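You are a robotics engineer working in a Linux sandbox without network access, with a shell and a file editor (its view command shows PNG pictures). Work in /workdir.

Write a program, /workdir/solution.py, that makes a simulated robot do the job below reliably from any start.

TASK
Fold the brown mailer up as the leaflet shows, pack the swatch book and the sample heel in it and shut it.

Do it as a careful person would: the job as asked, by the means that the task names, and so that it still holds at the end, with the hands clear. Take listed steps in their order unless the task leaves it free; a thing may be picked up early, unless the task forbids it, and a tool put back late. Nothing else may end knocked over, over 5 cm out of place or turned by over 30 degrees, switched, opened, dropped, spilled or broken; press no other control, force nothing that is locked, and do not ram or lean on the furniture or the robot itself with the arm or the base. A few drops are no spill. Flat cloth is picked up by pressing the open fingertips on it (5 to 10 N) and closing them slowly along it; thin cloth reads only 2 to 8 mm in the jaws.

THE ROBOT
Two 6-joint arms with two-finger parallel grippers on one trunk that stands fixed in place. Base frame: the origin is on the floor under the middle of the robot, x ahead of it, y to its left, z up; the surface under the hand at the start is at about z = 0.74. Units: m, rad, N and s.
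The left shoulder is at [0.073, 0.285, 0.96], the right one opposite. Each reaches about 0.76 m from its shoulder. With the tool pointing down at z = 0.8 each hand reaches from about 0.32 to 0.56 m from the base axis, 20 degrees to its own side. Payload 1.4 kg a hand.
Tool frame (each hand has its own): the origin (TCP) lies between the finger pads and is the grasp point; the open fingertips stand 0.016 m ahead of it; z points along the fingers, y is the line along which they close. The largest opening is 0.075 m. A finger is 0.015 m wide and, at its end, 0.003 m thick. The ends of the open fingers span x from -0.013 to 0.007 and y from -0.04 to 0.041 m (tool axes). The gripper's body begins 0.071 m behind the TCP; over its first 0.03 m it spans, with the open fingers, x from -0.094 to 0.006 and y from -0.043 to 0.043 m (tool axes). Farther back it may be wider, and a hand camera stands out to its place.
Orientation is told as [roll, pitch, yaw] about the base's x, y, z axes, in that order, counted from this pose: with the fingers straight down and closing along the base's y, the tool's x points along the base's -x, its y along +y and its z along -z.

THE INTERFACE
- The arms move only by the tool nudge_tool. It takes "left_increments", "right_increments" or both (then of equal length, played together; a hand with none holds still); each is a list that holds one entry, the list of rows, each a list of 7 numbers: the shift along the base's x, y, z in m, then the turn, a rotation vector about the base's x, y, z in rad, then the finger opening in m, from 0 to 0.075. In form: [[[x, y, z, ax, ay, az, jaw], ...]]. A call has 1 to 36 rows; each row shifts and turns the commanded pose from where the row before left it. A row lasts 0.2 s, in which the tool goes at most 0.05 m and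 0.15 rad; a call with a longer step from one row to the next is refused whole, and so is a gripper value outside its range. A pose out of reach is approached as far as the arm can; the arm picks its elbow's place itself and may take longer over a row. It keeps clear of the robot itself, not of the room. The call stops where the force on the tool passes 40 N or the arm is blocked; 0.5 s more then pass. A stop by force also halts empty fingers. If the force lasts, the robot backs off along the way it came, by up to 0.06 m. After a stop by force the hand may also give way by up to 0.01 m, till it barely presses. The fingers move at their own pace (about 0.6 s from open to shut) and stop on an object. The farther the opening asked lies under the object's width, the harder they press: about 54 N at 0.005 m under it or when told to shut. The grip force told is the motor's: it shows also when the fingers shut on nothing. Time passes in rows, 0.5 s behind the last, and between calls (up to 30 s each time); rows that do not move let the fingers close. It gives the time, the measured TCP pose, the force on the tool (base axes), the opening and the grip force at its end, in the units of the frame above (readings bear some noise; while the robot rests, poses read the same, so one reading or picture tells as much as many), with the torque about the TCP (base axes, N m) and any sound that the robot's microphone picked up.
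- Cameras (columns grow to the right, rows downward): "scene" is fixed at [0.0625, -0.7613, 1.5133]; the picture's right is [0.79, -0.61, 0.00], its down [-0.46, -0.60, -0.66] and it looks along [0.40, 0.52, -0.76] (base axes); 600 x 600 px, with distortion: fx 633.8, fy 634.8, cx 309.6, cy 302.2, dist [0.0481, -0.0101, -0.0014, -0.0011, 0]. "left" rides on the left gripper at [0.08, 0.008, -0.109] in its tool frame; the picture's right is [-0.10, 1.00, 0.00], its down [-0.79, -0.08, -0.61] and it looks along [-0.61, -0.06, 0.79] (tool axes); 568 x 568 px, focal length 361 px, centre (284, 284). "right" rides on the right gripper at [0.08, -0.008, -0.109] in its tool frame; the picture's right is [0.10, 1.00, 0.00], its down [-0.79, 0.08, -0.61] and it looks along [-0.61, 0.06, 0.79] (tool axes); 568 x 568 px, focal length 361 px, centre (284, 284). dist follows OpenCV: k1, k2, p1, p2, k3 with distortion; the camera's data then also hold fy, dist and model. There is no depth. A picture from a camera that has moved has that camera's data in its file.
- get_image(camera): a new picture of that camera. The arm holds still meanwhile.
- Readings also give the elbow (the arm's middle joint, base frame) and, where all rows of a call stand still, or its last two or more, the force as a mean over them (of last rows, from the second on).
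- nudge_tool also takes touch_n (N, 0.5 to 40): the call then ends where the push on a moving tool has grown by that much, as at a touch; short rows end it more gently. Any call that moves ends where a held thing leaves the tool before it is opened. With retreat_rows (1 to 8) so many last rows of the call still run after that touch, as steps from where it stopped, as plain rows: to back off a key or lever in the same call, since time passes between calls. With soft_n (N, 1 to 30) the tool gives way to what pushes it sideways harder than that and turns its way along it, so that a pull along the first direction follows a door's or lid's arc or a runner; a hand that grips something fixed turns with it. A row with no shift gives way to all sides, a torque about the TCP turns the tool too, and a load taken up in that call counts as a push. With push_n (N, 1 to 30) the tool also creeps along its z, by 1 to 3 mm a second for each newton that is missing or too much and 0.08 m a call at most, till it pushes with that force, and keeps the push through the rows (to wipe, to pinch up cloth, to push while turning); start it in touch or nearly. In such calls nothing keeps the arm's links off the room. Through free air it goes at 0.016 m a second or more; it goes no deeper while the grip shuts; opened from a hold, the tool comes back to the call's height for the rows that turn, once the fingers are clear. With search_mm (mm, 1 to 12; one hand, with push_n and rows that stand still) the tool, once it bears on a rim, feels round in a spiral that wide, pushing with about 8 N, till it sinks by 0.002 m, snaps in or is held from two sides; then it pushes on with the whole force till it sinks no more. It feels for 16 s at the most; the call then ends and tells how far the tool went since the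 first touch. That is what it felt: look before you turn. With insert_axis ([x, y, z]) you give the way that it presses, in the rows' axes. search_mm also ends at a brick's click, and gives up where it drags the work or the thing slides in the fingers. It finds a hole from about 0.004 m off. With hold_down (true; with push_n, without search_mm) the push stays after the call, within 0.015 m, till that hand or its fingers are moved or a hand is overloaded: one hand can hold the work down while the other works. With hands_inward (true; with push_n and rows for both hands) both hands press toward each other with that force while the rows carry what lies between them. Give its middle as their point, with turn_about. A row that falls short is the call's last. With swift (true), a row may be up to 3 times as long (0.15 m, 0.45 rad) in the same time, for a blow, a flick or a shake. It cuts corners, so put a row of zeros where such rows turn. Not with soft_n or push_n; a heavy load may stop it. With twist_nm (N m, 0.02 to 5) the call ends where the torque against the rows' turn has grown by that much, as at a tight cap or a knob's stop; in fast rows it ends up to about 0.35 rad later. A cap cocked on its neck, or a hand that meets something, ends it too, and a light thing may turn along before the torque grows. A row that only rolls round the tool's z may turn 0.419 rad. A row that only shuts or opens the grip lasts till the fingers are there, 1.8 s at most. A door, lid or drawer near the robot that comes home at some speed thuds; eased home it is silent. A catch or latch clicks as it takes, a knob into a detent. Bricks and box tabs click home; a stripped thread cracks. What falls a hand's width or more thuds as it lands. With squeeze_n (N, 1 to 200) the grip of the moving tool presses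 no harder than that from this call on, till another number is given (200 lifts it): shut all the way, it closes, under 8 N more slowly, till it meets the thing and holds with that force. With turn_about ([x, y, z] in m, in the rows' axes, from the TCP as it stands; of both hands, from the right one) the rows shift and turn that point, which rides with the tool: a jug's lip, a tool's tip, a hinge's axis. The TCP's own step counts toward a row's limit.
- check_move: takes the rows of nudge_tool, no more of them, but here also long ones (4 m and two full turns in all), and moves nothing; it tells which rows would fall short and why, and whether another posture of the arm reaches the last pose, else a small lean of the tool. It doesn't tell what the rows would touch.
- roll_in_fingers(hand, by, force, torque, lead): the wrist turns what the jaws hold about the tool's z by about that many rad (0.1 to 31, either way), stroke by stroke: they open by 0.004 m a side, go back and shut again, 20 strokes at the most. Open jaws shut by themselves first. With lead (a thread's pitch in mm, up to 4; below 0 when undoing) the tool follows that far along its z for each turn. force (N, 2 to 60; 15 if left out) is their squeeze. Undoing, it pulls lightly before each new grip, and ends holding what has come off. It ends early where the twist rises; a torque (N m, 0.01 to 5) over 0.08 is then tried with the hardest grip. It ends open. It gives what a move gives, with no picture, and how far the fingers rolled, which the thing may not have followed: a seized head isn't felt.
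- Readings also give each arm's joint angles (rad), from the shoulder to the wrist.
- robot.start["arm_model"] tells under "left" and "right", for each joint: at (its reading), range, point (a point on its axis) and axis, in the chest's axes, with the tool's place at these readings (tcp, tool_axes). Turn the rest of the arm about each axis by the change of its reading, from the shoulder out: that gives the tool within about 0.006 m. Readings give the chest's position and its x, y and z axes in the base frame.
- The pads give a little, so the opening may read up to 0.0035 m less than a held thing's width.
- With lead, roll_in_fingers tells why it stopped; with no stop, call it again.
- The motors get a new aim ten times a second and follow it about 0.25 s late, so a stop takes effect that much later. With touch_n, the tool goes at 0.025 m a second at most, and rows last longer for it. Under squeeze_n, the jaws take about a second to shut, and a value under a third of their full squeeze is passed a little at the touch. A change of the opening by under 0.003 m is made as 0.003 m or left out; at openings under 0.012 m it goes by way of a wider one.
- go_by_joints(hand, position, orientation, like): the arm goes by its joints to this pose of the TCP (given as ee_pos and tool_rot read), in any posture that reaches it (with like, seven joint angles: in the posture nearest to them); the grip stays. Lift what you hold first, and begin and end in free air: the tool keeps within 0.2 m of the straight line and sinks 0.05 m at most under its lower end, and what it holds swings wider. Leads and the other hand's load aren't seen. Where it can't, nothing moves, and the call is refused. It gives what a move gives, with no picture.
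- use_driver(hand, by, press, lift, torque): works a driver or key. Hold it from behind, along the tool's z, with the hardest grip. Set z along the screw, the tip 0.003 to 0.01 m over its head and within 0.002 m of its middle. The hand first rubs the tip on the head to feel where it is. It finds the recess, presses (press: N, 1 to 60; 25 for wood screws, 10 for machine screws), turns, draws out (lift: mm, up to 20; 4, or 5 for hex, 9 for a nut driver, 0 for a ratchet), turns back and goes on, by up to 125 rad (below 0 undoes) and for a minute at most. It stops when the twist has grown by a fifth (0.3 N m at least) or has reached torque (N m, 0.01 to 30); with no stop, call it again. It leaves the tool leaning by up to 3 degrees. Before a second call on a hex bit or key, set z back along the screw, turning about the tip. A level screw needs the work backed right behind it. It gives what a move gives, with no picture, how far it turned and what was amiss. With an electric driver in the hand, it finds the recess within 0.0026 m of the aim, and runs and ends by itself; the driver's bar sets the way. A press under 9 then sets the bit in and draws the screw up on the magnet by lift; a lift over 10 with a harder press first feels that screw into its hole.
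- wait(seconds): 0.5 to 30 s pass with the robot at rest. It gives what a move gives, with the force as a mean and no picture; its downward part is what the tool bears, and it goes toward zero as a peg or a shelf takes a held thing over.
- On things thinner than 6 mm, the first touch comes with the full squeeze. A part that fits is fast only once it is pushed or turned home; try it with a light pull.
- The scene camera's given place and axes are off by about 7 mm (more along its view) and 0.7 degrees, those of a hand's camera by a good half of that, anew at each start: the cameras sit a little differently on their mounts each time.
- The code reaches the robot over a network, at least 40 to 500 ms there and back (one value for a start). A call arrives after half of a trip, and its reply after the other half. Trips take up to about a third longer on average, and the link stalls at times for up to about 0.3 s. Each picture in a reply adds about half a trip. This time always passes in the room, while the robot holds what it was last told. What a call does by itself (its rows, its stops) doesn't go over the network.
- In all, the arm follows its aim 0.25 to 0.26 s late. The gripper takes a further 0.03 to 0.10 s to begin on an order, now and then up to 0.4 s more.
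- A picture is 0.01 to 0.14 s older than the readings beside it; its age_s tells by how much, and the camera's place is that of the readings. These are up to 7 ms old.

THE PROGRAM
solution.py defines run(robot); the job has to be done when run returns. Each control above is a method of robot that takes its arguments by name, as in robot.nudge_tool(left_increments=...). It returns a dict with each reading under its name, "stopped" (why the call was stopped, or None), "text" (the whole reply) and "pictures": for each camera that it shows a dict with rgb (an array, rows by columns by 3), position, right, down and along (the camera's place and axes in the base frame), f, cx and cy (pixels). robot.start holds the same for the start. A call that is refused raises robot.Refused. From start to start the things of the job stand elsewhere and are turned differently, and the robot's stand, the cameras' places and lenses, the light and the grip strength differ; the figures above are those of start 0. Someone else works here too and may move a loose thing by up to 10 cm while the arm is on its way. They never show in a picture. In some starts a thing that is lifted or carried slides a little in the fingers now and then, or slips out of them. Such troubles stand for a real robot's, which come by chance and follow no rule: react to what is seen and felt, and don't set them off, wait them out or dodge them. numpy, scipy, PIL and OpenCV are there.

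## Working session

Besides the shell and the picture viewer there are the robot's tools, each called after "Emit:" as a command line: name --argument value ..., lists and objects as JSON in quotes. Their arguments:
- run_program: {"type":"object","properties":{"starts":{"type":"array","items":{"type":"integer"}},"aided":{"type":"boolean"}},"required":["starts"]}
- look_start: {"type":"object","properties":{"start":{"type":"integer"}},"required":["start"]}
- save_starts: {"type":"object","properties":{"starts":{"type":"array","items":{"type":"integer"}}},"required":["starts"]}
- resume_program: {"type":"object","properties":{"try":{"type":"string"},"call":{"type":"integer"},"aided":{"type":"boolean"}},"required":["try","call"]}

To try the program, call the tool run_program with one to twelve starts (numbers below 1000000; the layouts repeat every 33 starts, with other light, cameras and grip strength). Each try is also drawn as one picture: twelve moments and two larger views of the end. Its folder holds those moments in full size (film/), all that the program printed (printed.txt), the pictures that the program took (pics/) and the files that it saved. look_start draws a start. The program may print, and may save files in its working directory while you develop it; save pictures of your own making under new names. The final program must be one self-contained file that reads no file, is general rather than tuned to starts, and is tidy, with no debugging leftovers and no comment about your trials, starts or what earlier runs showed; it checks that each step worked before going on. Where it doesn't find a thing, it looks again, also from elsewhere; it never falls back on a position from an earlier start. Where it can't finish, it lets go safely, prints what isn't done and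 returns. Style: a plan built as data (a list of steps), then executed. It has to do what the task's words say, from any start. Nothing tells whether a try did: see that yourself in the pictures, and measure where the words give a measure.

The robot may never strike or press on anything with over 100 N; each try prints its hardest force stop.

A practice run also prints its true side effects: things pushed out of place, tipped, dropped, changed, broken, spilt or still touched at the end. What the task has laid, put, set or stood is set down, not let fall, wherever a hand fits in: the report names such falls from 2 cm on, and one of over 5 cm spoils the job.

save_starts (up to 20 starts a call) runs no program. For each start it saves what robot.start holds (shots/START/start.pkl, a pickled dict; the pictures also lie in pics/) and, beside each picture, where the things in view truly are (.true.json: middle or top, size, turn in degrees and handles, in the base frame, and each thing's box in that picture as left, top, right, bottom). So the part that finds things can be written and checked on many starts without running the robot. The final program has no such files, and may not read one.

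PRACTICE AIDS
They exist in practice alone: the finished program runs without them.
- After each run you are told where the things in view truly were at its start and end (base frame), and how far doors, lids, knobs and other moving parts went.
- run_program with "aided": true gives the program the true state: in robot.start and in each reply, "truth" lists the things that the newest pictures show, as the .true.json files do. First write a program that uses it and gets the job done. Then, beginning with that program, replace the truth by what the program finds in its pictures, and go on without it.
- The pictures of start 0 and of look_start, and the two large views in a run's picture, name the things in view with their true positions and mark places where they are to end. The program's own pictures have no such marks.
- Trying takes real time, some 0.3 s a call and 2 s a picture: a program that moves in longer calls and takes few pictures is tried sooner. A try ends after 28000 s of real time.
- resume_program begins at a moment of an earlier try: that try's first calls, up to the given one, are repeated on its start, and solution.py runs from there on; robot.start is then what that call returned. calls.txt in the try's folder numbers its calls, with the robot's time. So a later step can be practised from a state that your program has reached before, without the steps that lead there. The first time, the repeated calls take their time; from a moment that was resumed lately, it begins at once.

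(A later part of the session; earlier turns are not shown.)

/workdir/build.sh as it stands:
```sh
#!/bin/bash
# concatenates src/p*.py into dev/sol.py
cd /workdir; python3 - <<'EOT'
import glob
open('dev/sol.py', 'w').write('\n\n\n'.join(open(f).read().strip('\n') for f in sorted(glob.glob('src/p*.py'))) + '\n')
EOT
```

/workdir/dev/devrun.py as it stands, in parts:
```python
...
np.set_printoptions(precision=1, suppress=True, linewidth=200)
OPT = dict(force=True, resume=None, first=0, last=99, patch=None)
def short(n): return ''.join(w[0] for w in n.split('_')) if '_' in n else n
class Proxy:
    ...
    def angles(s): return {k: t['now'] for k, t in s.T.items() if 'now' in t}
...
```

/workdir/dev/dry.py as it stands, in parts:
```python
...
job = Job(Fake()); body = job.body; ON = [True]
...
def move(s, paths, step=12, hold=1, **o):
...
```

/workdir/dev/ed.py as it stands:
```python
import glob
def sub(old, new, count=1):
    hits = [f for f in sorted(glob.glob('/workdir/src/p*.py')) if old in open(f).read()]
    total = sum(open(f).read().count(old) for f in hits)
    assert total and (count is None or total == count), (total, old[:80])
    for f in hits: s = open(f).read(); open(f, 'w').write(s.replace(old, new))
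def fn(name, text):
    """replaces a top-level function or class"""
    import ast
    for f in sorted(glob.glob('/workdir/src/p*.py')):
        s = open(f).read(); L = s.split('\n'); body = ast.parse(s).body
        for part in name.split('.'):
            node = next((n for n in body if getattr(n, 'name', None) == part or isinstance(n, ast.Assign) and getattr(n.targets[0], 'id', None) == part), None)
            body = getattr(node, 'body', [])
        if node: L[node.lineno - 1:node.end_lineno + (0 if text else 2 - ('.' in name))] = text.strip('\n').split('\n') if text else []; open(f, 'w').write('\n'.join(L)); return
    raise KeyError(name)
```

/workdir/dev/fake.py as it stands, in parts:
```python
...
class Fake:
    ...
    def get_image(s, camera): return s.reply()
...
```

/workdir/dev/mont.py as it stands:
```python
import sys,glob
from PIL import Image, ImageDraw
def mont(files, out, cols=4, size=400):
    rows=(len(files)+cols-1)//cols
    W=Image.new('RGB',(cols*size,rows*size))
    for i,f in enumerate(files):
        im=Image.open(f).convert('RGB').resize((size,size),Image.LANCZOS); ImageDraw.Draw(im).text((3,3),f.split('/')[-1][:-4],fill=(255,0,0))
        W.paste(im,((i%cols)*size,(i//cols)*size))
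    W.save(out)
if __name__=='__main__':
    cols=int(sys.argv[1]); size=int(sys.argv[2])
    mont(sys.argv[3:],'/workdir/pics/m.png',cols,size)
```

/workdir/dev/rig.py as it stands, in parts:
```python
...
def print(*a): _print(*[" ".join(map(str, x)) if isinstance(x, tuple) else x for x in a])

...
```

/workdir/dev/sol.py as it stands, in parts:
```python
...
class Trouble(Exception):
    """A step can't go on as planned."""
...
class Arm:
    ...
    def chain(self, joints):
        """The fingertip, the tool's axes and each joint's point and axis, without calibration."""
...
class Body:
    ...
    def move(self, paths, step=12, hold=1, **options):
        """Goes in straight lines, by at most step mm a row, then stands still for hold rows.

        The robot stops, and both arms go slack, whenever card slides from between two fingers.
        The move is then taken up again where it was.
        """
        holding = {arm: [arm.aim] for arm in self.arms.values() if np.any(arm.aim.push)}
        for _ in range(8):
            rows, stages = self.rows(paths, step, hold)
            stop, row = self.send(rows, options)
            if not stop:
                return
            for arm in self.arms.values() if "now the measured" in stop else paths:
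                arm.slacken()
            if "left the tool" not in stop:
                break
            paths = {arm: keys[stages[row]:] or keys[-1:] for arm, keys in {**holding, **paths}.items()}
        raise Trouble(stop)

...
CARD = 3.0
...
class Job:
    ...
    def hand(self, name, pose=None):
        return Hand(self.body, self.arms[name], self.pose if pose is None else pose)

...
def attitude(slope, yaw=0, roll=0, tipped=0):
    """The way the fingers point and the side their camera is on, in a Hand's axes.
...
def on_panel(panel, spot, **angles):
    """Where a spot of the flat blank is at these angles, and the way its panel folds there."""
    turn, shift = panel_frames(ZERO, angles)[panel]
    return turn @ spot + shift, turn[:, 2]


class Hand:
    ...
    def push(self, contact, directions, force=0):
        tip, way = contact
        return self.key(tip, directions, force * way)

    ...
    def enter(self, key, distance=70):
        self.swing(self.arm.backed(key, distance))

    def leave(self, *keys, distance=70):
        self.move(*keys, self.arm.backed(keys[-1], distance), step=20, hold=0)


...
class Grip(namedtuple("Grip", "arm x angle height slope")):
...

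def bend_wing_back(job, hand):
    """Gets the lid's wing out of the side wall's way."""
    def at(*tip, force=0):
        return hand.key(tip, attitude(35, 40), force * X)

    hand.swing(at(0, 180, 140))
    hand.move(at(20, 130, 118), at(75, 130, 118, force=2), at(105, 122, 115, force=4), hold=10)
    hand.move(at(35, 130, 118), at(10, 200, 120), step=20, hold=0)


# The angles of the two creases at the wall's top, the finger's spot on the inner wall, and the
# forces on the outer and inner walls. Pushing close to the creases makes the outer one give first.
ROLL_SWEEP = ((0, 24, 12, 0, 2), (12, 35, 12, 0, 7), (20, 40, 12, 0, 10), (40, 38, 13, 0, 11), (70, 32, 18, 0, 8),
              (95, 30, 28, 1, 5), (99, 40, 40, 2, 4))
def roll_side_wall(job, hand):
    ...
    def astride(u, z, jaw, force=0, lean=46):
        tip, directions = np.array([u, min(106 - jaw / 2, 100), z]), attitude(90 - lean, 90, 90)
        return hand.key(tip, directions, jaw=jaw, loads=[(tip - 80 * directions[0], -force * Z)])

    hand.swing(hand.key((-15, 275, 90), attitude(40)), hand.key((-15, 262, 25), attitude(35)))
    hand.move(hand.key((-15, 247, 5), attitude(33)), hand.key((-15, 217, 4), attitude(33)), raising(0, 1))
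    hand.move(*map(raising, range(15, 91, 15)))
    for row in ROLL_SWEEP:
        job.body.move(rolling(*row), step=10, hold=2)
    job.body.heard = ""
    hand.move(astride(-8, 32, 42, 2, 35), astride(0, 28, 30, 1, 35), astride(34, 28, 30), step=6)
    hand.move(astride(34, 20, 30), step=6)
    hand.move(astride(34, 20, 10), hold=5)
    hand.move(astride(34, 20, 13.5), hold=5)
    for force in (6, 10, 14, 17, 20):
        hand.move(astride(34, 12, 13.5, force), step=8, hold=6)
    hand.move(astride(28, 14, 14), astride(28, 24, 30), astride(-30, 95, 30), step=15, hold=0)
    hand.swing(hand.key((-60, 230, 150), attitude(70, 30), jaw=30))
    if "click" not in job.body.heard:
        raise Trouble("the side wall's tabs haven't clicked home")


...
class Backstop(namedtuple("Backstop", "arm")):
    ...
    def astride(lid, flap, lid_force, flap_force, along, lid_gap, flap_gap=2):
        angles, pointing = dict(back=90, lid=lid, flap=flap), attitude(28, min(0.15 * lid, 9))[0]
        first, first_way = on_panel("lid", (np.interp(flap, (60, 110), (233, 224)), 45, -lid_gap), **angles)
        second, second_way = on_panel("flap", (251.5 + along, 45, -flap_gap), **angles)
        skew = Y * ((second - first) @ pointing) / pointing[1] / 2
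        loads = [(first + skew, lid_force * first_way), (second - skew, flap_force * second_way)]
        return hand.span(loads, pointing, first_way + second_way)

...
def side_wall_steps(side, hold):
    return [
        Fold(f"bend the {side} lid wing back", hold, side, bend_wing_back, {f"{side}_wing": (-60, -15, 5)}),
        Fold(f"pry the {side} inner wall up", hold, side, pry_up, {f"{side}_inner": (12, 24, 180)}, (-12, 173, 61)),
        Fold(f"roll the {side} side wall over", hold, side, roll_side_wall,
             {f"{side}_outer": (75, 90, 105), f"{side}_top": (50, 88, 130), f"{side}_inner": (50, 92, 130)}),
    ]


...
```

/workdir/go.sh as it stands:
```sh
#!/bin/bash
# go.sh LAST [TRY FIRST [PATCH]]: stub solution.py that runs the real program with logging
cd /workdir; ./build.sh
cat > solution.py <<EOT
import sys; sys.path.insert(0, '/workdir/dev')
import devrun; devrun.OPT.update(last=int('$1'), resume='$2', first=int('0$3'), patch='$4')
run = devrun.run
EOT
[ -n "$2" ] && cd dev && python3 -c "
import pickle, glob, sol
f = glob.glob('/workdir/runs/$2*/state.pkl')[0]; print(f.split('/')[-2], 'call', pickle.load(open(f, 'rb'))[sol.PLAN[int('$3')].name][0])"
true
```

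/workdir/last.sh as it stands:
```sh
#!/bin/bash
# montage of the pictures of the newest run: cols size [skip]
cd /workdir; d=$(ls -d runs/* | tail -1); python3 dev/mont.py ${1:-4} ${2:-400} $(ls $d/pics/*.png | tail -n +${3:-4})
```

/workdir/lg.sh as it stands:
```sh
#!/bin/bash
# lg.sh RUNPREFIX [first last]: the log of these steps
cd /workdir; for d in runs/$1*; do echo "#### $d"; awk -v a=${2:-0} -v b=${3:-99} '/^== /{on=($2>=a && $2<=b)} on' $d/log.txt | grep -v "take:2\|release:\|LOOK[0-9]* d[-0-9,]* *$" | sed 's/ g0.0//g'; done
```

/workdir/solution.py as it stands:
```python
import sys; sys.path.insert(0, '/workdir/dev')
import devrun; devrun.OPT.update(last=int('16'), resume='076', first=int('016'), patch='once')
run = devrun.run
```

```bash
cd /workdir/dev && python3 - <<'EOF'
from ed import *
sub('''    hand.move(astride(-8, 32, 42, 2, 35), astride(0, 28, 30, 1, 35), astride(34, 28, 30), step=6)
    hand.move(astride(34, 20, 30), step=6)
    hand.move(astride(34, 20, 10), hold=5)
    hand.move(astride(34, 20, 13.5), hold=5)
    for force in (6, 10, 14, 17, 20):
        hand.move(astride(34, 12, 13.5, force), step=8, hold=6)
    hand.move(astride(28, 14, 14), astride(28, 24, 30)''','''    hand.move(astride(-5, 42, 36, 2, 35), astride(30, 30, 44, 1), step=6)
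    hand.move(astride(32, 12, 44, 12), step=6, hold=3)
    for jaw in (38, 32, 26, 20, 15, 10.5):
        hand.move(astride(32, 12, jaw, 12), hold=2)
    for force in (16, 20):
        hand.move(astride(32, 12, 10.5, force), step=8, hold=6)
    hand.move(astride(28, 14, 14), astride(28, 24, 30)''')
fn('ROLL_SWEEP','''
ROLL_SWEEP = ((0, 26, 10, 0, 2), (12, 40, 10, 0, 7), (20, 50, 10, 0, 10), (40, 55, 11, 0, 11), (65, 55, 13, 1, 10),
              (75, 55, 20, 2, 6))
''')
EOF
cd /workdir; ./go.sh 16 076 16 once; cd dev; python3 dry.py 5 16 16
```

```text
076_start5 call 246
16 roll the left side wall over
    roll_side_wall 1127  TRUNK=9
    roll_side_wall 1127  TRUNK=9
    roll_side_wall 1129  ARMS=18
    roll_side_wall 1130  l body:fearL=2 l arm:front=9
    roll_side_wall 1132  l body:fearL=2 l arm:front=10
    roll_side_wall 1132  l body:fearL=1 l arm:front=9
    roll_side_wall 1132  l body:fearL=1 l arm:front=9
    roll_side_wall 1132  l body:fearL=1 l arm:front=9
    roll_side_wall 1132  l body:fearL=1 l arm:front=9
    roll_side_wall 1132  l body:fearL=1 l arm:front=9
    roll_side_wall 1134  l body:fearL=1 l arm:front=9
    roll_side_wall 1134  l body:fearL=1 l arm:front=9
    roll_side_wall 1135  l body:fearL=2
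```

Emit:
resume_program --try "076_start5" --call 246 --aided true

```text
start 5: the program ran to its end; ended at 593 s after 27 calls; force stops 0; side effects: mailer front is still touched; picture: runs/084_start5/film.png
truly, at the start (base frame, m): brown mailer middle [0.395, -0.087, 0.741], turned -88.0 degrees; swatch book middle [0.324, 0.266, 0.748], turned 124.0 degrees; brown mailer inside top [0.399, -0.087, 0.743], turned -88.0 degrees; sample heel middle [0.369, -0.461, 0.748], turned 30.0 degrees; brown mailer left front ear middle [0.297, 0.039, 0.741], turned to -0.0 degrees (shut 90.0, open 0.0); brown mailer left wall top middle [0.39, 0.083, 0.741], turned to 0.0 degrees (shut 90.0, open 0.0); brown mailer left outer wall middle [0.391, 0.048, 0.741], turned to 0.0 degrees (shut 90.0, open 0.0); brown mailer left inner wall middle [0.389, 0.117, 0.741], turned to 0.0 degrees (shut 90.0, open 0.0); brown mailer right front ear middle [0.305, -0.218, 0.741], turned to -0.0 degrees (shut 90.0, open 0.0); brown mailer left back ear middle [0.485, 0.045, 0.741], turned to 0.0 degrees (shut 90.0, open 0.0); brown mailer right outer wall middle [0.4, -0.222, 0.741], turned to 0.0 degrees (shut 90.0, open 0.0); brown mailer right wall top middle [0.401, -0.257, 0.741], turned to 0.0 degrees (shut 90.0, open 0.0); brown mailer right inner wall middle [0.402, -0.291, 0.741], turned to 0.0 degrees (shut 90.0, open 0.0); brown mailer front wall middle [0.3, -0.09, 0.741], turned to 0.0 degrees (shut 90.0, open 0.0); brown mailer right back ear middle [0.494, -0.212, 0.741], turned to 0.0 degrees (shut 90.0, open 0.0); brown mailer back wall middle [0.491, -0.084, 0.741], turned to -0.0 degrees (shut 90.0, open 0.0)
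truly, at the end (base frame, m): brown mailer middle [0.472, 0.005, 0.742], turned -90.0 degrees; swatch book middle [0.423, 0.376, 0.748], turned -161.0 degrees; brown mailer inside top [0.476, 0.005, 0.743], turned -90.0 degrees; sample heel middle [0.369, -0.461, 0.748], turned 30.0 degrees; brown mailer right front ear middle [0.436, -0.093, 0.773], turned to 94.5 degrees (shut 90.0, open 0.0); brown mailer front wall middle [0.407, 0.005, 0.773], turned to 88.0 degrees (shut 90.0, open 0.0); brown mailer right outer wall middle [0.473, -0.13, 0.742], turned to 0.3 degrees (shut 90.0, open 0.0); brown mailer right back ear middle [0.509, -0.095, 0.773], turned to 88.2 degrees (shut 90.0, open 0.0); brown mailer back wall middle [0.537, 0.006, 0.773], turned to 88.1 degrees (shut 90.0, open 0.0); brown mailer right inner wall middle [0.473, -0.199, 0.742], turned to -0.0 degrees (shut 90.0, open 0.0); brown mailer right lid wing middle [0.532, -0.108, 0.869], turned to 22.4 degrees (shut 90.0, open 0.0); brown mailer left inner wall middle [0.472, 0.102, 0.773], turned to 87.0 degrees (shut 90.0, open 0.0); brown mailer lid middle [0.54, 0.006, 0.867], turned to 0.1 degrees (shut 90.0, open 0.0); brown mailer left wall top middle [0.472, 0.106, 0.804], turned to 92.3 degrees (shut 90.0, open 0.0); brown mailer left outer wall middle [0.472, 0.109, 0.773], turned to 89.6 degrees (shut 90.0, open 0.0); brown mailer left back ear middle [0.508, 0.106, 0.773], turned to 89.5 degrees (shut 90.0, open 0.0)
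truly, parts that move: brown mailer left front ear turns from 90 (shut) to 0 (open) degrees: -0 at the start, -0 to 95.2 on the way, 89.5 at the end; brown mailer left wall top turns from 90 (shut) to 0 (open) degrees: 0 at the start, -0.2 to 98.2 on the way, 92.3 at the end; brown mailer left outer wall turns from 90 (shut) to 0 (open) degrees: 0 at the start, 0 to 90.5 on the way, 89.6 at the end; brown mailer left inner wall turns from 90 (shut) to 0 (open) degrees: 0 at the start, 0 to 100.3 on the way, 87 at the end; brown mailer right front ear turns from 90 (shut) to 0 (open) degrees: -0 at the start, -0 to 94.5 on the way, 94.5 at the end; brown mailer left back ear turns from 90 (shut) to 0 (open) degrees: 0 at the start, 0 to 91.6 on the way, 89.5 at the end; brown mailer right outer wall turns from 90 (shut) to 0 (open) degrees: 0 at the start, 0 to 0.3 on the way, 0.3 at the end; brown mailer right wall top turns from 90 (shut) to 0 (open) degrees: 0 at the start, 0 to 0 on the way, 0 at the end
  STOP stopped in row 3 (left hand): the held thing left the tool; the commanded pose is now the measured one
END #273 back=88 front=88 lbe=90 lfe=90 li=87 lo=90 lt=92 rbe=88 rfe=94 rw=22
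```

```bash
cd /workdir; ./lg.sh 084 | tail -n +5 | sed 's/ r\[-[^]]*\]//' | grep -v let_go
```

```text
 #251 roll_side_wall:25 l[-23,97,98 e-3,-2,7 g39.7 F1,1,2 S0] lt=5 lo=88 li=29 lbe=89 back=86
 #252 roll_side_wall:27 l[-19,104,74 e-4,-5,10 g36.7 F0,2,1 S0] lo=90 li=31
 #253 roll_side_wall:27 l[-21,100,66 e-6,-3,2 g34.0 F0,2,5 S2] lt=11 li=42
 #254 roll_side_wall:27 l[-21,101,61 e-6,1,-2 g31.8 F0,2,10 S3] lt=16 li=51 lbe=92
 #255 roll_side_wall:27 l[-22,105,48 e-7,8,-11 g27.4 F1,-1,7 S3] lfe=92 lt=75 lo=85 li=54 lbe=89
 #256 roll_side_wall:27 l[-21,106,49 e-6,10,-7 g25.0 F1,-3,7 S3] lfe=89 lt=82 lo=87
 #257 roll_side_wall:27 l[-22,100,46 e-7,7,-6 g24.6 F0,-1,3 S0] lt=97 lo=89 li=48
 #258 roll_side_wall:29 l[21,87,29 e-9,3,-1 g42.2 F-1,2,2 S0] 
 #259 roll_side_wall:30 l[15,89,8 e-17,5,-4 g45.6 F-4,0,16 S2] li=51
 #260 roll_side_wall:32 l[15,92,8 e-17,5,-4 g38.2 F-4,0,16 S1] li=57 lbe=92
 #261 roll_side_wall:32 l[15,93,8 e-17,3,-4 g32.9 F-3,0,16 S3] lo=90 li=62 lbe=90
 #262 roll_side_wall:32 l[16,93,9 e-16,0,-3 g27.8 F-6,2,19 S18] lfe=92 lt=91 li=71
 #263 roll_side_wall:32 l[16,96,9 e-16,0,-3 g22.8 r0,3,-1 F-5,3,21 S28] lt=82 li=84
 #264 roll_side_wall:32 l[15,98,10 e-17,-1,-2 g16.4 r0,3,-1 F-3,2,19 S11] lt=72 li=100
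  STOP stopped in row 3 (left hand): the held thing left the tool; the commanded pose is now the measured one
  HEARD click, click
 #266 roll_side_wall:32 l[18,103,8 e-14,3,-4 g11.0 F-6,1,20 S1] lfe=90 lt=91 li=88 back=88
 #267 roll_side_wall:34 l[17,103,7 e-15,3,-5 g11.2 F-6,2,25 S1] 
 #268 roll_side_wall:34 l[17,104,5 e-15,4,-7 g11.2 F-6,2,27 S1] 
 #269 roll_side_wall:35 l[-32,92,90 e-2,1,-5 g30.2 F1,-1,0 S0] 
 #273 LOOK1 d-11,-1,0 lo=89(90) lt=88(92) li=92(87) rfe=88(94) rbe=95(88) 
END #273 back=88 front=88 lbe=90 lfe=90 li=87 lo=90 lt=92 rbe=88 rfe=94 rw=22
```

```bash
cd /workdir/dev && python3 - <<'EOF'
from ed import *
sub('''    hand.move(astride(-5, 42, 36, 2, 35), astride(30, 30, 44, 1), step=6)
    hand.move(astride(32, 12, 44, 12), step=6, hold=3)
    for jaw in (38, 32, 26, 20, 15, 10.5):
        hand.move(astride(32, 12, jaw, 12), hold=2)
    for force in (16, 20):
        hand.move(astride(32, 12, 10.5, force), step=8, hold=6)
    hand.move(astride(28, 14, 14), astride(28, 24, 30)''','''    hand.move(astride(-5, 42, 36, 2, 35), astride(32, 30, 44, 1), astride(36, 12, 44, 10), step=6)
    for jaw in (36, 28, 22, 16, 10.5):
        hand.move(astride(36, 12, jaw, 10))
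    for force in (15, 20, 25):
        hand.move(astride(36, 12, 10.5, force), step=8, hold=10)
        if "click" in job.body.heard:
            break
    hand.move(astride(28, 14, 10.5), astride(28, 24, 30)''')
EOF
cd /workdir; sed -i 's/OPT = dict(force=True/OPT = dict(force=False/' dev/devrun.py; ./go.sh 99 076 16 once
```

```text
076_start5 call 246
```

Emit:
resume_program --try "076_start5" --call 246 --aided true

```text
start 5: the program ran to its end; ended at 704 s after 77 calls; force stops 1, the hardest at 68 N; side effects: none; picture: runs/085_start5/film.png
truly, at the start (base frame, m): brown mailer middle [0.395, -0.087, 0.741], turned -88.0 degrees; swatch book middle [0.324, 0.266, 0.748], turned 124.0 degrees; brown mailer inside top [0.399, -0.087, 0.743], turned -88.0 degrees; sample heel middle [0.369, -0.461, 0.748], turned 30.0 degrees; brown mailer left front ear middle [0.297, 0.039, 0.741], turned to -0.0 degrees (shut 90.0, open 0.0); brown mailer left wall top middle [0.39, 0.083, 0.741], turned to 0.0 degrees (shut 90.0, open 0.0); brown mailer left outer wall middle [0.391, 0.048, 0.741], turned to 0.0 degrees (shut 90.0, open 0.0); brown mailer left inner wall middle [0.389, 0.117, 0.741], turned to 0.0 degrees (shut 90.0, open 0.0); brown mailer right front ear middle [0.305, -0.218, 0.741], turned to -0.0 degrees (shut 90.0, open 0.0); brown mailer left back ear middle [0.485, 0.045, 0.741], turned to 0.0 degrees (shut 90.0, open 0.0); brown mailer right outer wall middle [0.4, -0.222, 0.741], turned to 0.0 degrees (shut 90.0, open 0.0); brown mailer right wall top middle [0.401, -0.257, 0.741], turned to 0.0 degrees (shut 90.0, open 0.0); brown mailer right inner wall middle [0.402, -0.291, 0.741], turned to 0.0 degrees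 (shut 90.0, open 0.0); brown mailer front wall middle [0.3, -0.09, 0.741], turned to 0.0 degrees (shut 90.0, open 0.0); brown mailer right back ear middle [0.494, -0.212, 0.741], turned to 0.0 degrees (shut 90.0, open 0.0); brown mailer back wall middle [0.491, -0.084, 0.741], turned to -0.0 degrees (shut 90.0, open 0.0)
truly, at the end (base frame, m): brown mailer middle [0.503, 0.041, 0.741], turned -82.0 degrees; swatch book middle [0.423, 0.376, 0.748], turned -161.0 degrees; brown mailer inside top [0.507, 0.041, 0.743], turned -82.0 degrees; sample heel middle [0.369, -0.461, 0.748], turned 30.0 degrees; brown mailer left lid wing middle [0.554, 0.165, 0.868], turned to 1.3 degrees (shut 90.0, open 0.0); brown mailer left wall top middle [0.489, 0.14, 0.805], turned to 80.2 degrees (shut 90.0, open 0.0); brown mailer right inner wall middle [0.527, -0.123, 0.82], turned to 6.0 degrees (shut 90.0, open 0.0); brown mailer left outer wall middle [0.489, 0.143, 0.773], turned to 89.6 degrees (shut 90.0, open 0.0); brown mailer left inner wall middle [0.49, 0.136, 0.775], turned to 99.0 degrees (shut 90.0, open 0.0); brown mailer tuck flap middle [0.573, 0.051, 0.957], turned to 0.0 degrees (shut 90.0, open 0.0); brown mailer left back ear middle [0.525, 0.145, 0.773], turned to 89.6 degrees (shut 90.0, open 0.0); brown mailer right lid wing middle [0.586, -0.064, 0.868], turned to 3.4 degrees (shut 90.0, open 0.0); brown mailer lid middle [0.571, 0.05, 0.867], turned to 0.5 degrees (shut 90.0, open 0.0); brown mailer right front ear middle [0.482, -0.061, 0.773], turned to 94.6 degrees (shut 90.0, open 0.0); brown mailer right outer wall middle [0.521, -0.082, 0.766], turned to 49.4 degrees (shut 90.0, open 0.0); brown mailer front wall middle [0.439, 0.031, 0.773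], turned to 88.2 degrees (shut 90.0, open 0.0)
truly, parts that move: brown mailer left front ear turns from 90 (shut) to 0 (open) degrees: -0 at the start, -0 to 95.2 on the way, 89.6 at the end; brown mailer left wall top turns from 90 (shut) to 0 (open) degrees: 0 at the start, -0.2 to 98.2 on the way, 80.2 at the end; brown mailer left outer wall turns from 90 (shut) to 0 (open) degrees: 0 at the start, 0 to 90.4 on the way, 89.6 at the end; brown mailer left inner wall turns from 90 (shut) to 0 (open) degrees: 0 at the start, 0 to 107.5 on the way, 99 at the end; brown mailer right front ear turns from 90 (shut) to 0 (open) degrees: -0 at the start, -0 to 94.9 on the way, 94.6 at the end; brown mailer left back ear turns from 90 (shut) to 0 (open) degrees: 0 at the start, 0 to 91.3 on the way, 89.6 at the end; brown mailer right outer wall turns from 90 (shut) to 0 (open) degrees: 0 at the start, 0 to 90.4 on the way, 49.4 at the end; brown mailer right wall top turns from 90 (shut) to 0 (open) degrees: 0 at the start, -6.3 to 12.7 on the way, 1.1 at the end
  STOP stopped in row 2 (left hand): the held thing left the tool; the commanded pose is now the measured one
  STOP stopped in row 26 (right hand): the force on the tool passed its limit at 68 N (the readings are from after the stop); the commanded pose is now the measured one
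  TROUBLE stopped in row 26 (right hand): the force on the tool passed its limit at 68 N (the readings are from after the stop); the commanded pose is now the measured on
FAILED 19 roll the right side wall over stopped in row 26 (right hand): the force on the tool passed its limit at 68 N (the readings are from after the stop); the command
END #323 back=88 front=88 lbe=90 lfe=90 li=99 lo=90 lt=80 rbe=88 rfe=95 ri=6 ro=49 rw=3
```

```bash
cd /workdir; ./lg.sh 085 | tail -n +7 | sed 's/\] r\[-[^]]*\]/]/' | grep -v let_go
```

```text
 #253 roll_side_wall:27 l[-22,100,66 e-7,-3,2 g34.1] lt=11 li=43
 #254 roll_side_wall:27 l[-22,101,61 e-7,1,-1 g31.8] lt=15 li=50 lbe=91
 #255 roll_side_wall:27 l[-22,105,48 e-7,8,-12 g27.2] lfe=91 lt=76 lo=86 li=53 lbe=89
 #256 roll_side_wall:27 l[-21,106,49 e-6,10,-7 g24.8] lt=83 lo=87 li=55
 #257 roll_side_wall:27 l[-23,99,46 e-8,6,-6 g24.4] lt=96 li=48
 #258 roll_side_wall:29 l[20,89,9 e-16,5,-3 g43.4] lt=98 lo=89 li=52
 #259 roll_side_wall:31 l[21,91,9 e-15,3,-3 g36.7] li=57 lbe=91
 #260 roll_side_wall:31 l[21,94,10 e-15,2,-2 g29.2] lfe=92 lt=93 li=68
 #261 roll_side_wall:31 l[21,95,10 e-15,0,-2 g24.6] lt=85 li=79
 #262 roll_side_wall:31 l[21,98,11 e-15,0,-1 g18.2] lt=75 li=95
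  STOP stopped in row 2 (left hand): the held thing left the tool; the commanded pose is now the measured one
 #264 roll_side_wall:31 l[22,103,10 e-14,3,-2 g8.6 r0,3,0] lfe=90 lt=73 li=107
 #265 roll_side_wall:33 l[21,103,9 e-15,3,-3 g8.6 r1,3,0] lo=90
 #266 roll_side_wall:33 l[20,103,6 e-16,3,-6 g8.6 r1,4,-1] lt=78 li=103
  HEARD click, click
 #267 roll_side_wall:33 l[17,104,1 e-19,4,-11 g8.6 r1,4,-1] lt=80 li=101
 #268 roll_side_wall:36 l[-31,91,91 e-1,0,-4 g29.8] li=99 lbe=90
 #272 LOOK1 d-12,-2,0 lo=91(90) lt=88(80) li=92(99) rfe=88(94) rbe=94(88) 
== 17 bend the right lid wing back (#272, 594 s)
 #279 LOOK2 d-10,-1,0 lt=88(80) li=92(99) rbe=94(88) 
 #280 take:3 l[-68,57,19 e-2,3,-2 g55.2] 
 #281 take:4 l[-66,56,19 e-1,2,-2 g2.2] @472,4,0 TILT4
 #282 take:6 l[-61,51,19 e-2,0,-2 g2.2] @474,-3,-1
 #283 take:7 l[-63,54,15 e-4,3,-6 g2.2] 
 #285 LOOK3 d-10,-1,0 lt=88(80) li=92(99) rbe=94(88) 
 #287 bend_wing_back:6 r[124,133,129 e19,11,14 r1,-4,2] rw=-10
 #288 bend_wing_back:7 r[13,200,119 e3,0,-1] front=90 back=91 rw=4
 #291 LOOK4 d-11,1,1 lt=88(80) li=92(99) rbe=94(88) rw=4(4) 
== 18 pry the right inner wall up (#291, 632 s)
 #293 LOOK5 d-11,1,1 lt=89(80) li=92(99) rbe=94(88) 
 #295 pry_up:11 r[-10,257,0 e2,0,0] 
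 #296 pry_up:12 r[-10,232,0 e2,-5,0] l[-68,54,16 e-4,-2,-5 g2.2] 
 #297 pry_up:13 r[-10,211,47 e2,-3,-1] rt=13 ri=37
 #298 pry_up:14 r[-14,259,66 e-2,1,-5] l[-68,58,15 e-4,2,-6 g2.2] rt=0 ri=16
 #301 LOOK6 d-11,1,0 lt=89(80) li=92(99) rbe=94(88) ri=21(16) 
== 19 roll the right side wall over (#301, 656 s)
 #303 LOOK7 d-10,1,0 lt=89(80) li=92(99) rbe=94(88) ri=21(16) 
 #305 roll_side_wall:24 r[-15,214,14 e0,3,-1] ro=3 rt=2 ri=19
 #306 roll_side_wall:25 r[5,132,81 e25,34,-10 g39.8 r3,0,7] ro=54 rt=7 ri=26 @486,21,5
 #307 roll_side_wall:27 r[5,124,68 e20,15,3 g35.8 r1,-2,4] l[-63,72,15 e1,16,-6 g2.3 r2,1,4] ro=70 rt=-4 ri=4
 #308 roll_side_wall:27 r[-9,112,54 e6,9,-10 g32.9] l[-64,71,15 e0,16,-6 g2.2 r2,1,4] ro=76 rt=-6 ri=-6
 #309 roll_side_wall:27 r[-33,111,23 e-18,12,-39 g29.9 r4,8,2] l[-64,72,15 e0,16,-6 g2.2 r2,1,4] ro=68 rt=-2 ri=1
 #310 roll_side_wall:27 r[-42,118,14 e-27,21,-46 g26.5 r5,9,3] l[-64,73,15 e0,17,-7 g2.2 r2,1,3] ro=54 rt=0 ri=5 @484,20,4
 #311 roll_side_wall:27 r[-48,130,10 e-33,35,-46 g23.2 r7,9,3] l[-65,74,15 e-1,18,-7 g2.2 r2,1,4] ro=60 rt=3 ri=8
 #312 roll_side_wall:27 r[-50,156,13 e-35,63,-39 g26.4 r9,9,6] l[-64,74,15 e0,18,-7 g2.3 r2,2,4] ro=64
  STOP stopped in row 26 (right hand): the force on the tool passed its limit at 68 N (the readings are from after the stop); the commanded pose is now the measured one
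 #313 roll_side_wall:29 r[19,129,9 e-17,45,-3 g43.7 r8,5,3] rfe=95 ro=89 rt=0 ri=6 front=88 back=88 @504,41,9
  TROUBLE stopped in row 26 (right hand): the force on the tool passed its limit at 68 N (the readings are from after the stop); the commanded pose is now the measured one
FAILED 19 roll the right side wall over stopped in row 26 (right hand): the force on the tool passed its limit at 68 N (the readings are from after the stop); the commanded pose is now the measured one
END #323 back=88 front=88 lbe=90 lfe=90 li=99 lo=90 lt=80 rbe=88 rfe=95 ri=6 ro=49 rw=3
```

```bash
cd /workdir; ls runs/085_start5/film; grep -n "^30[4-9]" runs/085_start5/calls.txt; grep -h "lid\b\|back wall" runs/085_start5/printed.txt | head
```

```text
00_536s.png
01_536s.png
02_537s.png
03_565s.png
04_594s.png
05_606s.png
06_632s.png
07_633s.png
08_656s.png
09_656s.png
10_691s.png
11_704s.png
304:304 661.0 s nudge_tool
305:305 663.4 s nudge_tool
306:306 668.1 s nudge_tool
307:307 669.7 s nudge_tool
308:308 671.4 s nudge_tool
309:309 673.1 s nudge_tool
```

```bash
cd /workdir; cat > solution.py <<'EOF'
def run(robot):
    for c in ('right','left','scene'):
        r = robot.get_image(camera=c)
        for t in r['truth']:
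            if 'right' in t['name'] or t['name'] in ('brown mailer','brown mailer lid','brown mailer back wall'):
                print(c, t['name'][13:], t['centre'], t.get('size'), t.get('now'), t.get('yaw'))
EOF
```

```text
(no output)
```

Emit:
resume_program --try "085_start5" --call 306 --aided true

```text
start 5: the program ran to its end; ended at 669 s after 3 calls; force stops 0; side effects: mailer front is still touched; mailer right inner is still touched; picture: runs/086_start5/film.png
truly, at the start (base frame, m): brown mailer middle [0.395, -0.087, 0.741], turned -88.0 degrees; swatch book middle [0.324, 0.266, 0.748], turned 124.0 degrees; brown mailer inside top [0.399, -0.087, 0.743], turned -88.0 degrees; sample heel middle [0.369, -0.461, 0.748], turned 30.0 degrees; brown mailer left front ear middle [0.297, 0.039, 0.741], turned to -0.0 degrees (shut 90.0, open 0.0); brown mailer left wall top middle [0.39, 0.083, 0.741], turned to 0.0 degrees (shut 90.0, open 0.0); brown mailer left outer wall middle [0.391, 0.048, 0.741], turned to 0.0 degrees (shut 90.0, open 0.0); brown mailer left inner wall middle [0.389, 0.117, 0.741], turned to 0.0 degrees (shut 90.0, open 0.0); brown mailer right front ear middle [0.305, -0.218, 0.741], turned to -0.0 degrees (shut 90.0, open 0.0); brown mailer left back ear middle [0.485, 0.045, 0.741], turned to 0.0 degrees (shut 90.0, open 0.0); brown mailer right outer wall middle [0.4, -0.222, 0.741], turned to 0.0 degrees (shut 90.0, open 0.0); brown mailer right wall top middle [0.401, -0.257, 0.741], turned to 0.0 degrees (shut 90.0, open 0.0); brown mailer right inner wall middle [0.402, -0.291, 0.741], turned to 0.0 degrees (shut 90.0, open 0.0); brown mailer front wall middle [0.3, -0.09, 0.741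], turned to 0.0 degrees (shut 90.0, open 0.0); brown mailer right back ear middle [0.494, -0.212, 0.741], turned to 0.0 degrees (shut 90.0, open 0.0); brown mailer back wall middle [0.491, -0.084, 0.741], turned to -0.0 degrees (shut 90.0, open 0.0)
truly, at the end (base frame, m): brown mailer middle [0.486, 0.021, 0.742], turned -85.0 degrees; swatch book middle [0.423, 0.376, 0.748], turned -161.0 degrees; brown mailer right inner wall middle [0.499, -0.124, 0.83], turned to 25.5 degrees (shut 90.0, open 0.0); brown mailer right wall top middle [0.499, -0.12, 0.796], turned to 7.0 degrees (shut 90.0, open 0.0); brown mailer front wall middle [0.422, 0.015, 0.773], turned to 90.0 degrees (shut 90.0, open 0.0); brown mailer left inner wall middle [0.477, 0.117, 0.775], turned to 99.1 degrees (shut 90.0, open 0.0); brown mailer left outer wall middle [0.476, 0.124, 0.773], turned to 89.6 degrees (shut 90.0, open 0.0); brown mailer left wall top middle [0.477, 0.121, 0.805], turned to 80.2 degrees (shut 90.0, open 0.0); brown mailer right outer wall middle [0.497, -0.1, 0.767], turned to 54.2 degrees (shut 90.0, open 0.0); brown mailer right front ear middle [0.46, -0.083, 0.772], turned to 87.4 degrees (shut 90.0, open 0.0); brown mailer right back ear middle [0.53, -0.076, 0.771], turned to 88.2 degrees (shut 90.0, open 0.0); brown mailer right lid wing middle [0.556, -0.089, 0.868], turned to 5.0 degrees (shut 90.0, open 0.0); brown mailer back wall middle [0.549, 0.027, 0.773], turned to 90.9 degrees (shut 90.0, open 0.0); brown mailer left lid wing middle [0.537, 0.142, 0.868], turned to 1.3 degrees (shut 90.0, open 0.0); brown mailer lid middle [0.548, 0.027, 0.867], turned to -0.1 degrees (shut 90.0, open 0.0); brown mailer tuck flap middle [0.546, 0.026, 0.957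], turned to 0.0 degrees (shut 90.0, open 0.0)
truly, parts that move: brown mailer left front ear turns from 90 (shut) to 0 (open) degrees: -0 at the start, -0 to 95.2 on the way, 89.6 at the end; brown mailer left wall top turns from 90 (shut) to 0 (open) degrees: 0 at the start, -0.2 to 98.2 on the way, 80.2 at the end; brown mailer left outer wall turns from 90 (shut) to 0 (open) degrees: 0 at the start, 0 to 90.4 on the way, 89.6 at the end; brown mailer left inner wall turns from 90 (shut) to 0 (open) degrees: 0 at the start, 0 to 107.5 on the way, 99.1 at the end; brown mailer right front ear turns from 90 (shut) to 0 (open) degrees: -0 at the start, -0 to 94.5 on the way, 87.4 at the end; brown mailer left back ear turns from 90 (shut) to 0 (open) degrees: 0 at the start, 0 to 91.3 on the way, 89.6 at the end; brown mailer right outer wall turns from 90 (shut) to 0 (open) degrees: 0 at the start, 0 to 54.2 on the way, 54.2 at the end; brown mailer right wall top turns from 90 (shut) to 0 (open) degrees: 0 at the start, 0 to 7 on the way, 7 at the end
right  [0.486, 0.021, 0.742] [0.206, 0.128, 0.003] None -85.0
right right inner wall [0.499, -0.124, 0.83] None 25.5 None
right right wall top [0.499, -0.12, 0.796] None 7.0 None
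right right outer wall [0.497, -0.1, 0.767] None 54.2 None
right right front ear [0.46, -0.083, 0.772] None 87.4 None
right right back ear [0.53, -0.076, 0.771] None 88.2 None
right right lid wing [0.556, -0.089, 0.868] None 5.0 None
left  [0.486, 0.021, 0.742] [0.206, 0.128, 0.003] None -85.0
left right inner wall [0.499, -0.124, 0.83] None 25.5 None
left right wall top [0.499, -0.12, 0.796] None 7.0 None
left right outer wall [0.497, -0.1, 0.767] None 54.2 None
left right front ear [0.46, -0.083, 0.772] None 87.4 None
left right back ear [0.53, -0.076, 0.771] None 88.2 None
left right lid wing [0.556, -0.089, 0.868] None 5.0 None
scene  [0.486, 0.021, 0.742] [0.206, 0.128, 0.003] None -85.0
scene right inner wall [0.499, -0.124, 0.83] None 25.5 None
scene right wall top [0.499, -0.12, 0.796] None 7.0 None
scene right outer wall [0.497, -0.1, 0.767] None 54.2 None
scene right front ear [0.46, -0.083, 0.772] None 87.4 None
scene right back ear [0.53, -0.076, 0.771] None 88.2 None
scene right lid wing [0.556, -0.089, 0.868] None 5.0 None
scene back wall [0.549, 0.027, 0.773] None 90.9 None
scene lid [0.548, 0.027, 0.867] None -0.1 None
```

```bash
cd /workdir; ./last.sh 3 568
```

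```text
Traceback (most recent call last):
AttributeError: '_idat' object has no attribute 'fileno'

During handling of the above exception, another exception occurred:

Traceback (most recent call last):
  File "/workdir/dev/mont.py", line 12, in <module>
    mont(sys.argv[3:],'/workdir/pics/m.png',cols,size)
    ~~~~^^^^^^^^^^^^^^^^^^^^^^^^^^^^^^^^^^^^^^^^^^^^^^
  File "/workdir/dev/mont.py", line 9, in mont
    W.save(out)
    ~~~~~~^^^^^
ValueError: cannot write empty image
```

View /workdir/pics/m.png

```bash
cd /workdir; ./last.sh 3 568 1
```

```text
(no output)
```

View /workdir/pics/m.png

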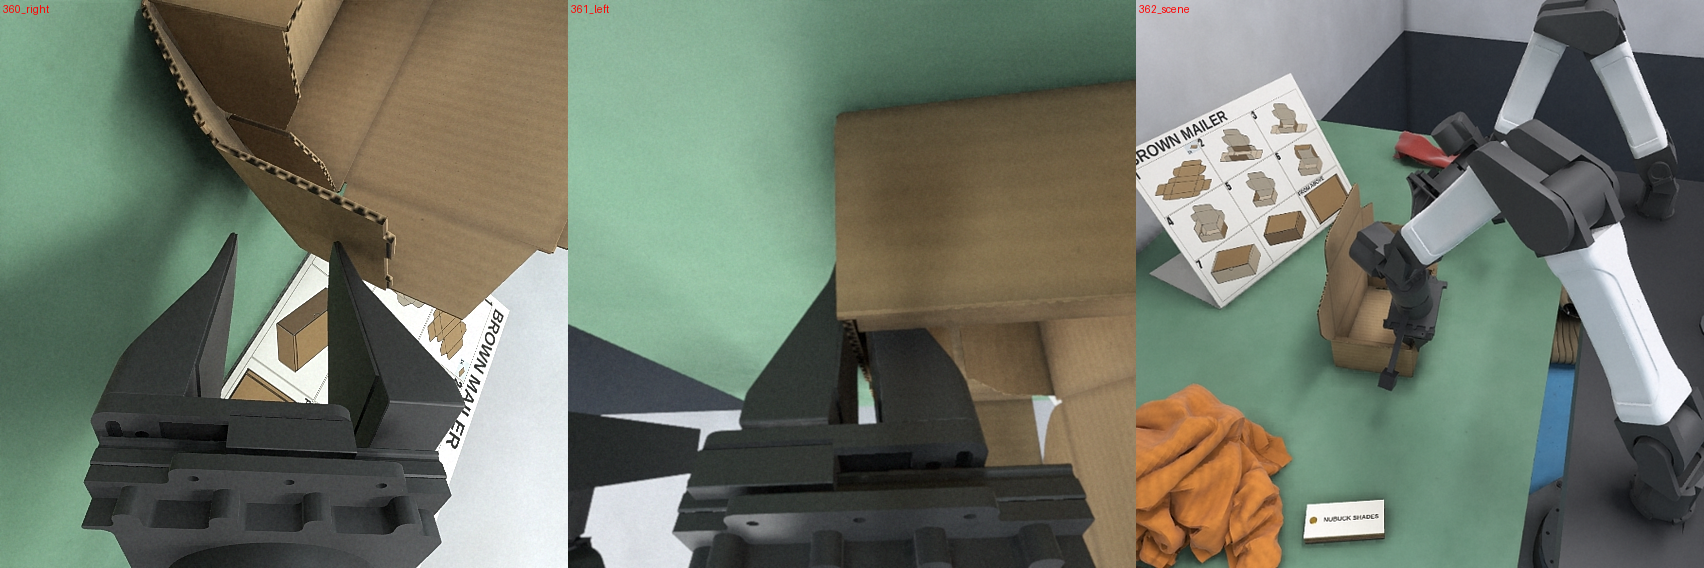

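```bash
cd /workdir; cat > dev/errs.py <<'EOF'
import sys,re,glob,numpy as np
lim=float(sys.argv[1])
for p in sys.argv[2:]:
  for f in sorted(glob.glob(f'/workdir/runs/{p}*/log.txt')):
    for l in open(f):
        for m in re.finditer(r'([lr])\[\S+ e(\S+)',l):
            e=np.array(m[2].split(','),float)
            if np.linalg.norm(e)>lim: print(f.split('/')[-2], l.split()[0], l.split()[1], m[1], m[2])
EOF
python3 dev/errs.py 16 075; ./lg.sh 076 13 14 | cut -c1-150; ./lg.sh 075 4 12 | grep -v "take:\|LOOK" | cut -c1-170
```

```text
075_start5 #114 break_long_creases:13 r 7,6,-14
075_start5 #153 fold_back:7 r -20,1,8
#### runs/076_start5
== 13 set the back wall upright (#217, 0 s)
 #219 LOOK0 d-12,0,-1 lfe=88(95) rfe=88(94) lfe=95 rfe=94 lbe=83 front=85 rbe=88 back=78 rw=22 @424,-1,0 book=423,376,748,-161,0 heel=369,-461,748,30,
 #221 right_back_wall:6 l[113,81,88 e-1,1,0] 
 #222 right_back_wall:7 l[61,80,105 e0,0,3] front=88 back=92 lw=2 lid=3 TILT3
 #223 right_back_wall:8 l[94,201,100 e-2,1,4] front=85
 #224 watch:4 lid=1
 #226 LOOK1 d-12,0,0 back=92(92) lfe=88(95) rfe=88(94) rbe=94(88) 
== 14 bend the left lid wing back (#226, 496 s)
#### runs/075_start5
== 4 pry the right lid wing up (#81, 145 s)
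 #90 pry_up:11 r[198,168,0 e0,-1,0] 
 #91 pry_up:12 r[196,144,1 e-2,-5,1] l[167,28,-5 e-7,-2,-8] 
 #92 pry_up:13 r[197,120,44 e-1,-8,2] rw=56
 #93 pry_up:14 r[196,169,62 e-2,-1,-6] l[167,31,-5 e-7,1,-8] rw=24
== 5 break the creases of the front and back walls (#96, 179 s)
 #106 break_long_creases:8 r[206,138,2 e3,6,-1] 
 #107 break_long_creases:9 r[208,91,54 e5,3,2] lo=2 ro=2 front=8 back=5 rw=32 lid=2 TILT8
 #108 break_long_creases:10 r[50,87,247 e3,-1,-2] front=60 back=9 rw=29 lid=8 @370,4,-27 TILT60
 #109 break_long_creases:11 r[196,80,50 e2,0,-3] lo=3 front=16 back=-0 lid=1 @397,-10,-28 TILT16
 #111 approach:4  TILT15
 #114 break_long_creases:13 r[82,86,128 e7,6,-14] lfe=1 lo=2 lbe=1 back=77 rw=29 lw=-4 @387,-9,-32 TILT2
 #115 break_long_creases:14 r[184,187,71 e0,-3,-3] back=32 lw=-1 lid=0
 #116 watch:4 ro=0
== 6 turn the mailer square to the robot (#118, 233 s)
 #122 slide:11 l[-36,108,2 e-4,-2,-1] r[32,109,3 e0,-1,0] lo=-0
 #123 slide:12 l[-82,85,2 e-7,-7,-1] r[107,45,5 e2,-6,2] back=30 @407,0,-6
 #124 slide:13 l[-79,89,91 e-3,-3,-2] r[104,52,89 e-1,1,-4] 
== 7 fold the front wall up (#128, 254 s)
 #137 fold_front:5 r[-143,48,7 e0,0,-1] 
 #138 fold_front:6 r[-34,46,35 e1,-2,3] lfe=-4 rfe=-4 front=136
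 #139 fold_front:8 r[-106,98,96 e-1,-2,-4] lfe=-1 rfe=-1 front=74
== 8 fold the back wall up (#142, 280 s)
 #153 fold_back:7 r[9,53,40 e-20,1,8] lbe=-16 rbe=-16 back=144 lid=2
 #154 wait 18 lbe=-61 front=66 rbe=-61 back=157 rw=16 lid=-2
 #155 fold_back:9 r[99,198,134 e-1,-2,-3] lbe=-32 rbe=-32 back=95 rw=23
 #156 watch:4 lid=0
== 9 turn the right front ear in (#158, 340 s)
 #170 fold_ear:9 r[-88,135,17 e-1,-2,0] 
 #171 fold_ear:14 r[-47,68,20 e-7,-3,0] rfe=160 back=87
 #172 wait 6 
 #173 fold_ear:16 r[-53,174,84 e-3,0,-3] rfe=95
== 10 turn the right back ear in (#176, 378 s)
 #180 fold_ear:13 r[69,132,12 e-11,-2,-5] rbe=7
 #181 fold_ear:14 r[44,71,26 e4,0,5] rbe=150 back=81
 #182 wait 6 
 #183 fold_ear:16 r[-15,172,71 e2,-2,-3] rbe=88
== 11 turn the left front ear in (#186, 406 s)
 #201 fold_ear:9 l[-90,138,19 e-3,1,3] 
 #202 fold_ear:14 l[-50,70,21 e-9,-1,0] lfe=162
 #203 wait 6 
 #204 fold_ear:16 l[-51,177,85 e-4,0,-1] lfe=95
== 12 turn the left back ear in (#207, 449 s)
 #211 fold_ear:13 l[67,134,13 e-13,0,-4] lbe=11 back=85
 #212 fold_ear:14 l[42,72,26 e1,1,6] lbe=141 back=78
 #213 wait 6 
 #214 fold_ear:16 l[-16,176,71 e-2,1,-1] lbe=83
```

```bash
cd /workdir/dev && python3 - <<'EOF'
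from ed import *
sub('''    for force in (15, 20, 25):
        hand.move(astride(36, 12, 10.5, force), step=8, hold=10)
        if "click" in job.body.heard:
            break
    hand.move(astride(28, 14, 10.5), astride(28, 24, 30)''','''    for force in (14, 18, 21, 24):
        hand.move(astride(36, 12, 10.5, force), step=8, hold=6)
        hand.move(astride(36, 12, 14, force), hold=6)
        if "click" in job.body.heard:
            break
    hand.move(astride(28, 14, 14), astride(28, 24, 30)''')
fn('bend_wing_back','''
def bend_wing_back(job, hand):
    """Gets the lid's wing out of the side wall's way."""
    def before(angle, force=0, gap=4, w=126):
        contact = on_panel("left_wing", (184, w, CARD + gap), back=90 - force, lid=-2 * force, left_wing=angle)
        return hand.push(contact, attitude(35, 42), -force)

    start = job.angles[hand.arm.name + "_wing"]
    hand.enter(before(start, gap=20))
    hand.move(before(start, gap=20), before(min(start, 0), 2), before(-25, 3), before(-50, 3), hold=10)
    hand.leave(before(-25), before(0, gap=15))
''')
sub('{f"{side}_wing": (-60, -15, 5)}','{f"{side}_wing": (-60, -20, -8)}')
sub('''            if not stop:
                return
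''','''            if not stop:
                if max(np.linalg.norm(arm.chain(arm.aim.joints)[0] - arm.reading[0]) for arm in paths) < 32:
                    return
                raise Trouble("something holds a hand back")
''')
EOF
cd /workdir; ./go.sh 99 076 14 once; cd dev; python3 dry.py 5 14 14;  python3 dry.py 5 17 17
```

```text
076_start5 call 226Traceback (most recent call last):
  File "/workdir/dev/dry.py", line 67, in <module>
    if not step.done(job) or isinstance(step, Fold): step.do(job)
                                                     ~~~~~~~^^^^^
  File "/workdir/dev/sol.py", line 1283, in do
    self.action(job, *self.arguments)
    ~~~~~~~~~~~^^^^^^^^^^^^^^^^^^^^^^
  File "/workdir/dev/sol.py", line 972, in slide
    job.body.move(keys((0, 0, 0), (0, 0, 12)))
    ~~~~~~~~~~~~~^^^^^^^^^^^^^^^^^^^^^^^^^^^^^
  File "/workdir/dev/dry.py", line 61, in move
    _move(s, paths, step, hold, **o)
    ~~~~~^^^^^^^^^^^^^^^^^^^^^^^^^^^
  File "/workdir/dev/sol.py", line 210, in move
    raise Trouble("something holds a hand back")
sol.Trouble: something holds a hand back
Traceback (most recent call last):
  File "/workdir/dev/dry.py", line 67, in <module>
    if not step.done(job) or isinstance(step, Fold): step.do(job)
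                                                     ~~~~~~~^^^^^
  File "/workdir/dev/sol.py", line 1283, in do
    self.action(job, *self.arguments)
    ~~~~~~~~~~~^^^^^^^^^^^^^^^^^^^^^^
  File "/workdir/dev/sol.py", line 972, in slide
    job.body.move(keys((0, 0, 0), (0, 0, 12)))
    ~~~~~~~~~~~~~^^^^^^^^^^^^^^^^^^^^^^^^^^^^^
  File "/workdir/dev/dry.py", line 61, in move
    _move(s, paths, step, hold, **o)
    ~~~~~^^^^^^^^^^^^^^^^^^^^^^^^^^^
  File "/workdir/dev/sol.py", line 210, in move
    raise Trouble("something holds a hand back")
sol.Trouble: something holds a hand back
```

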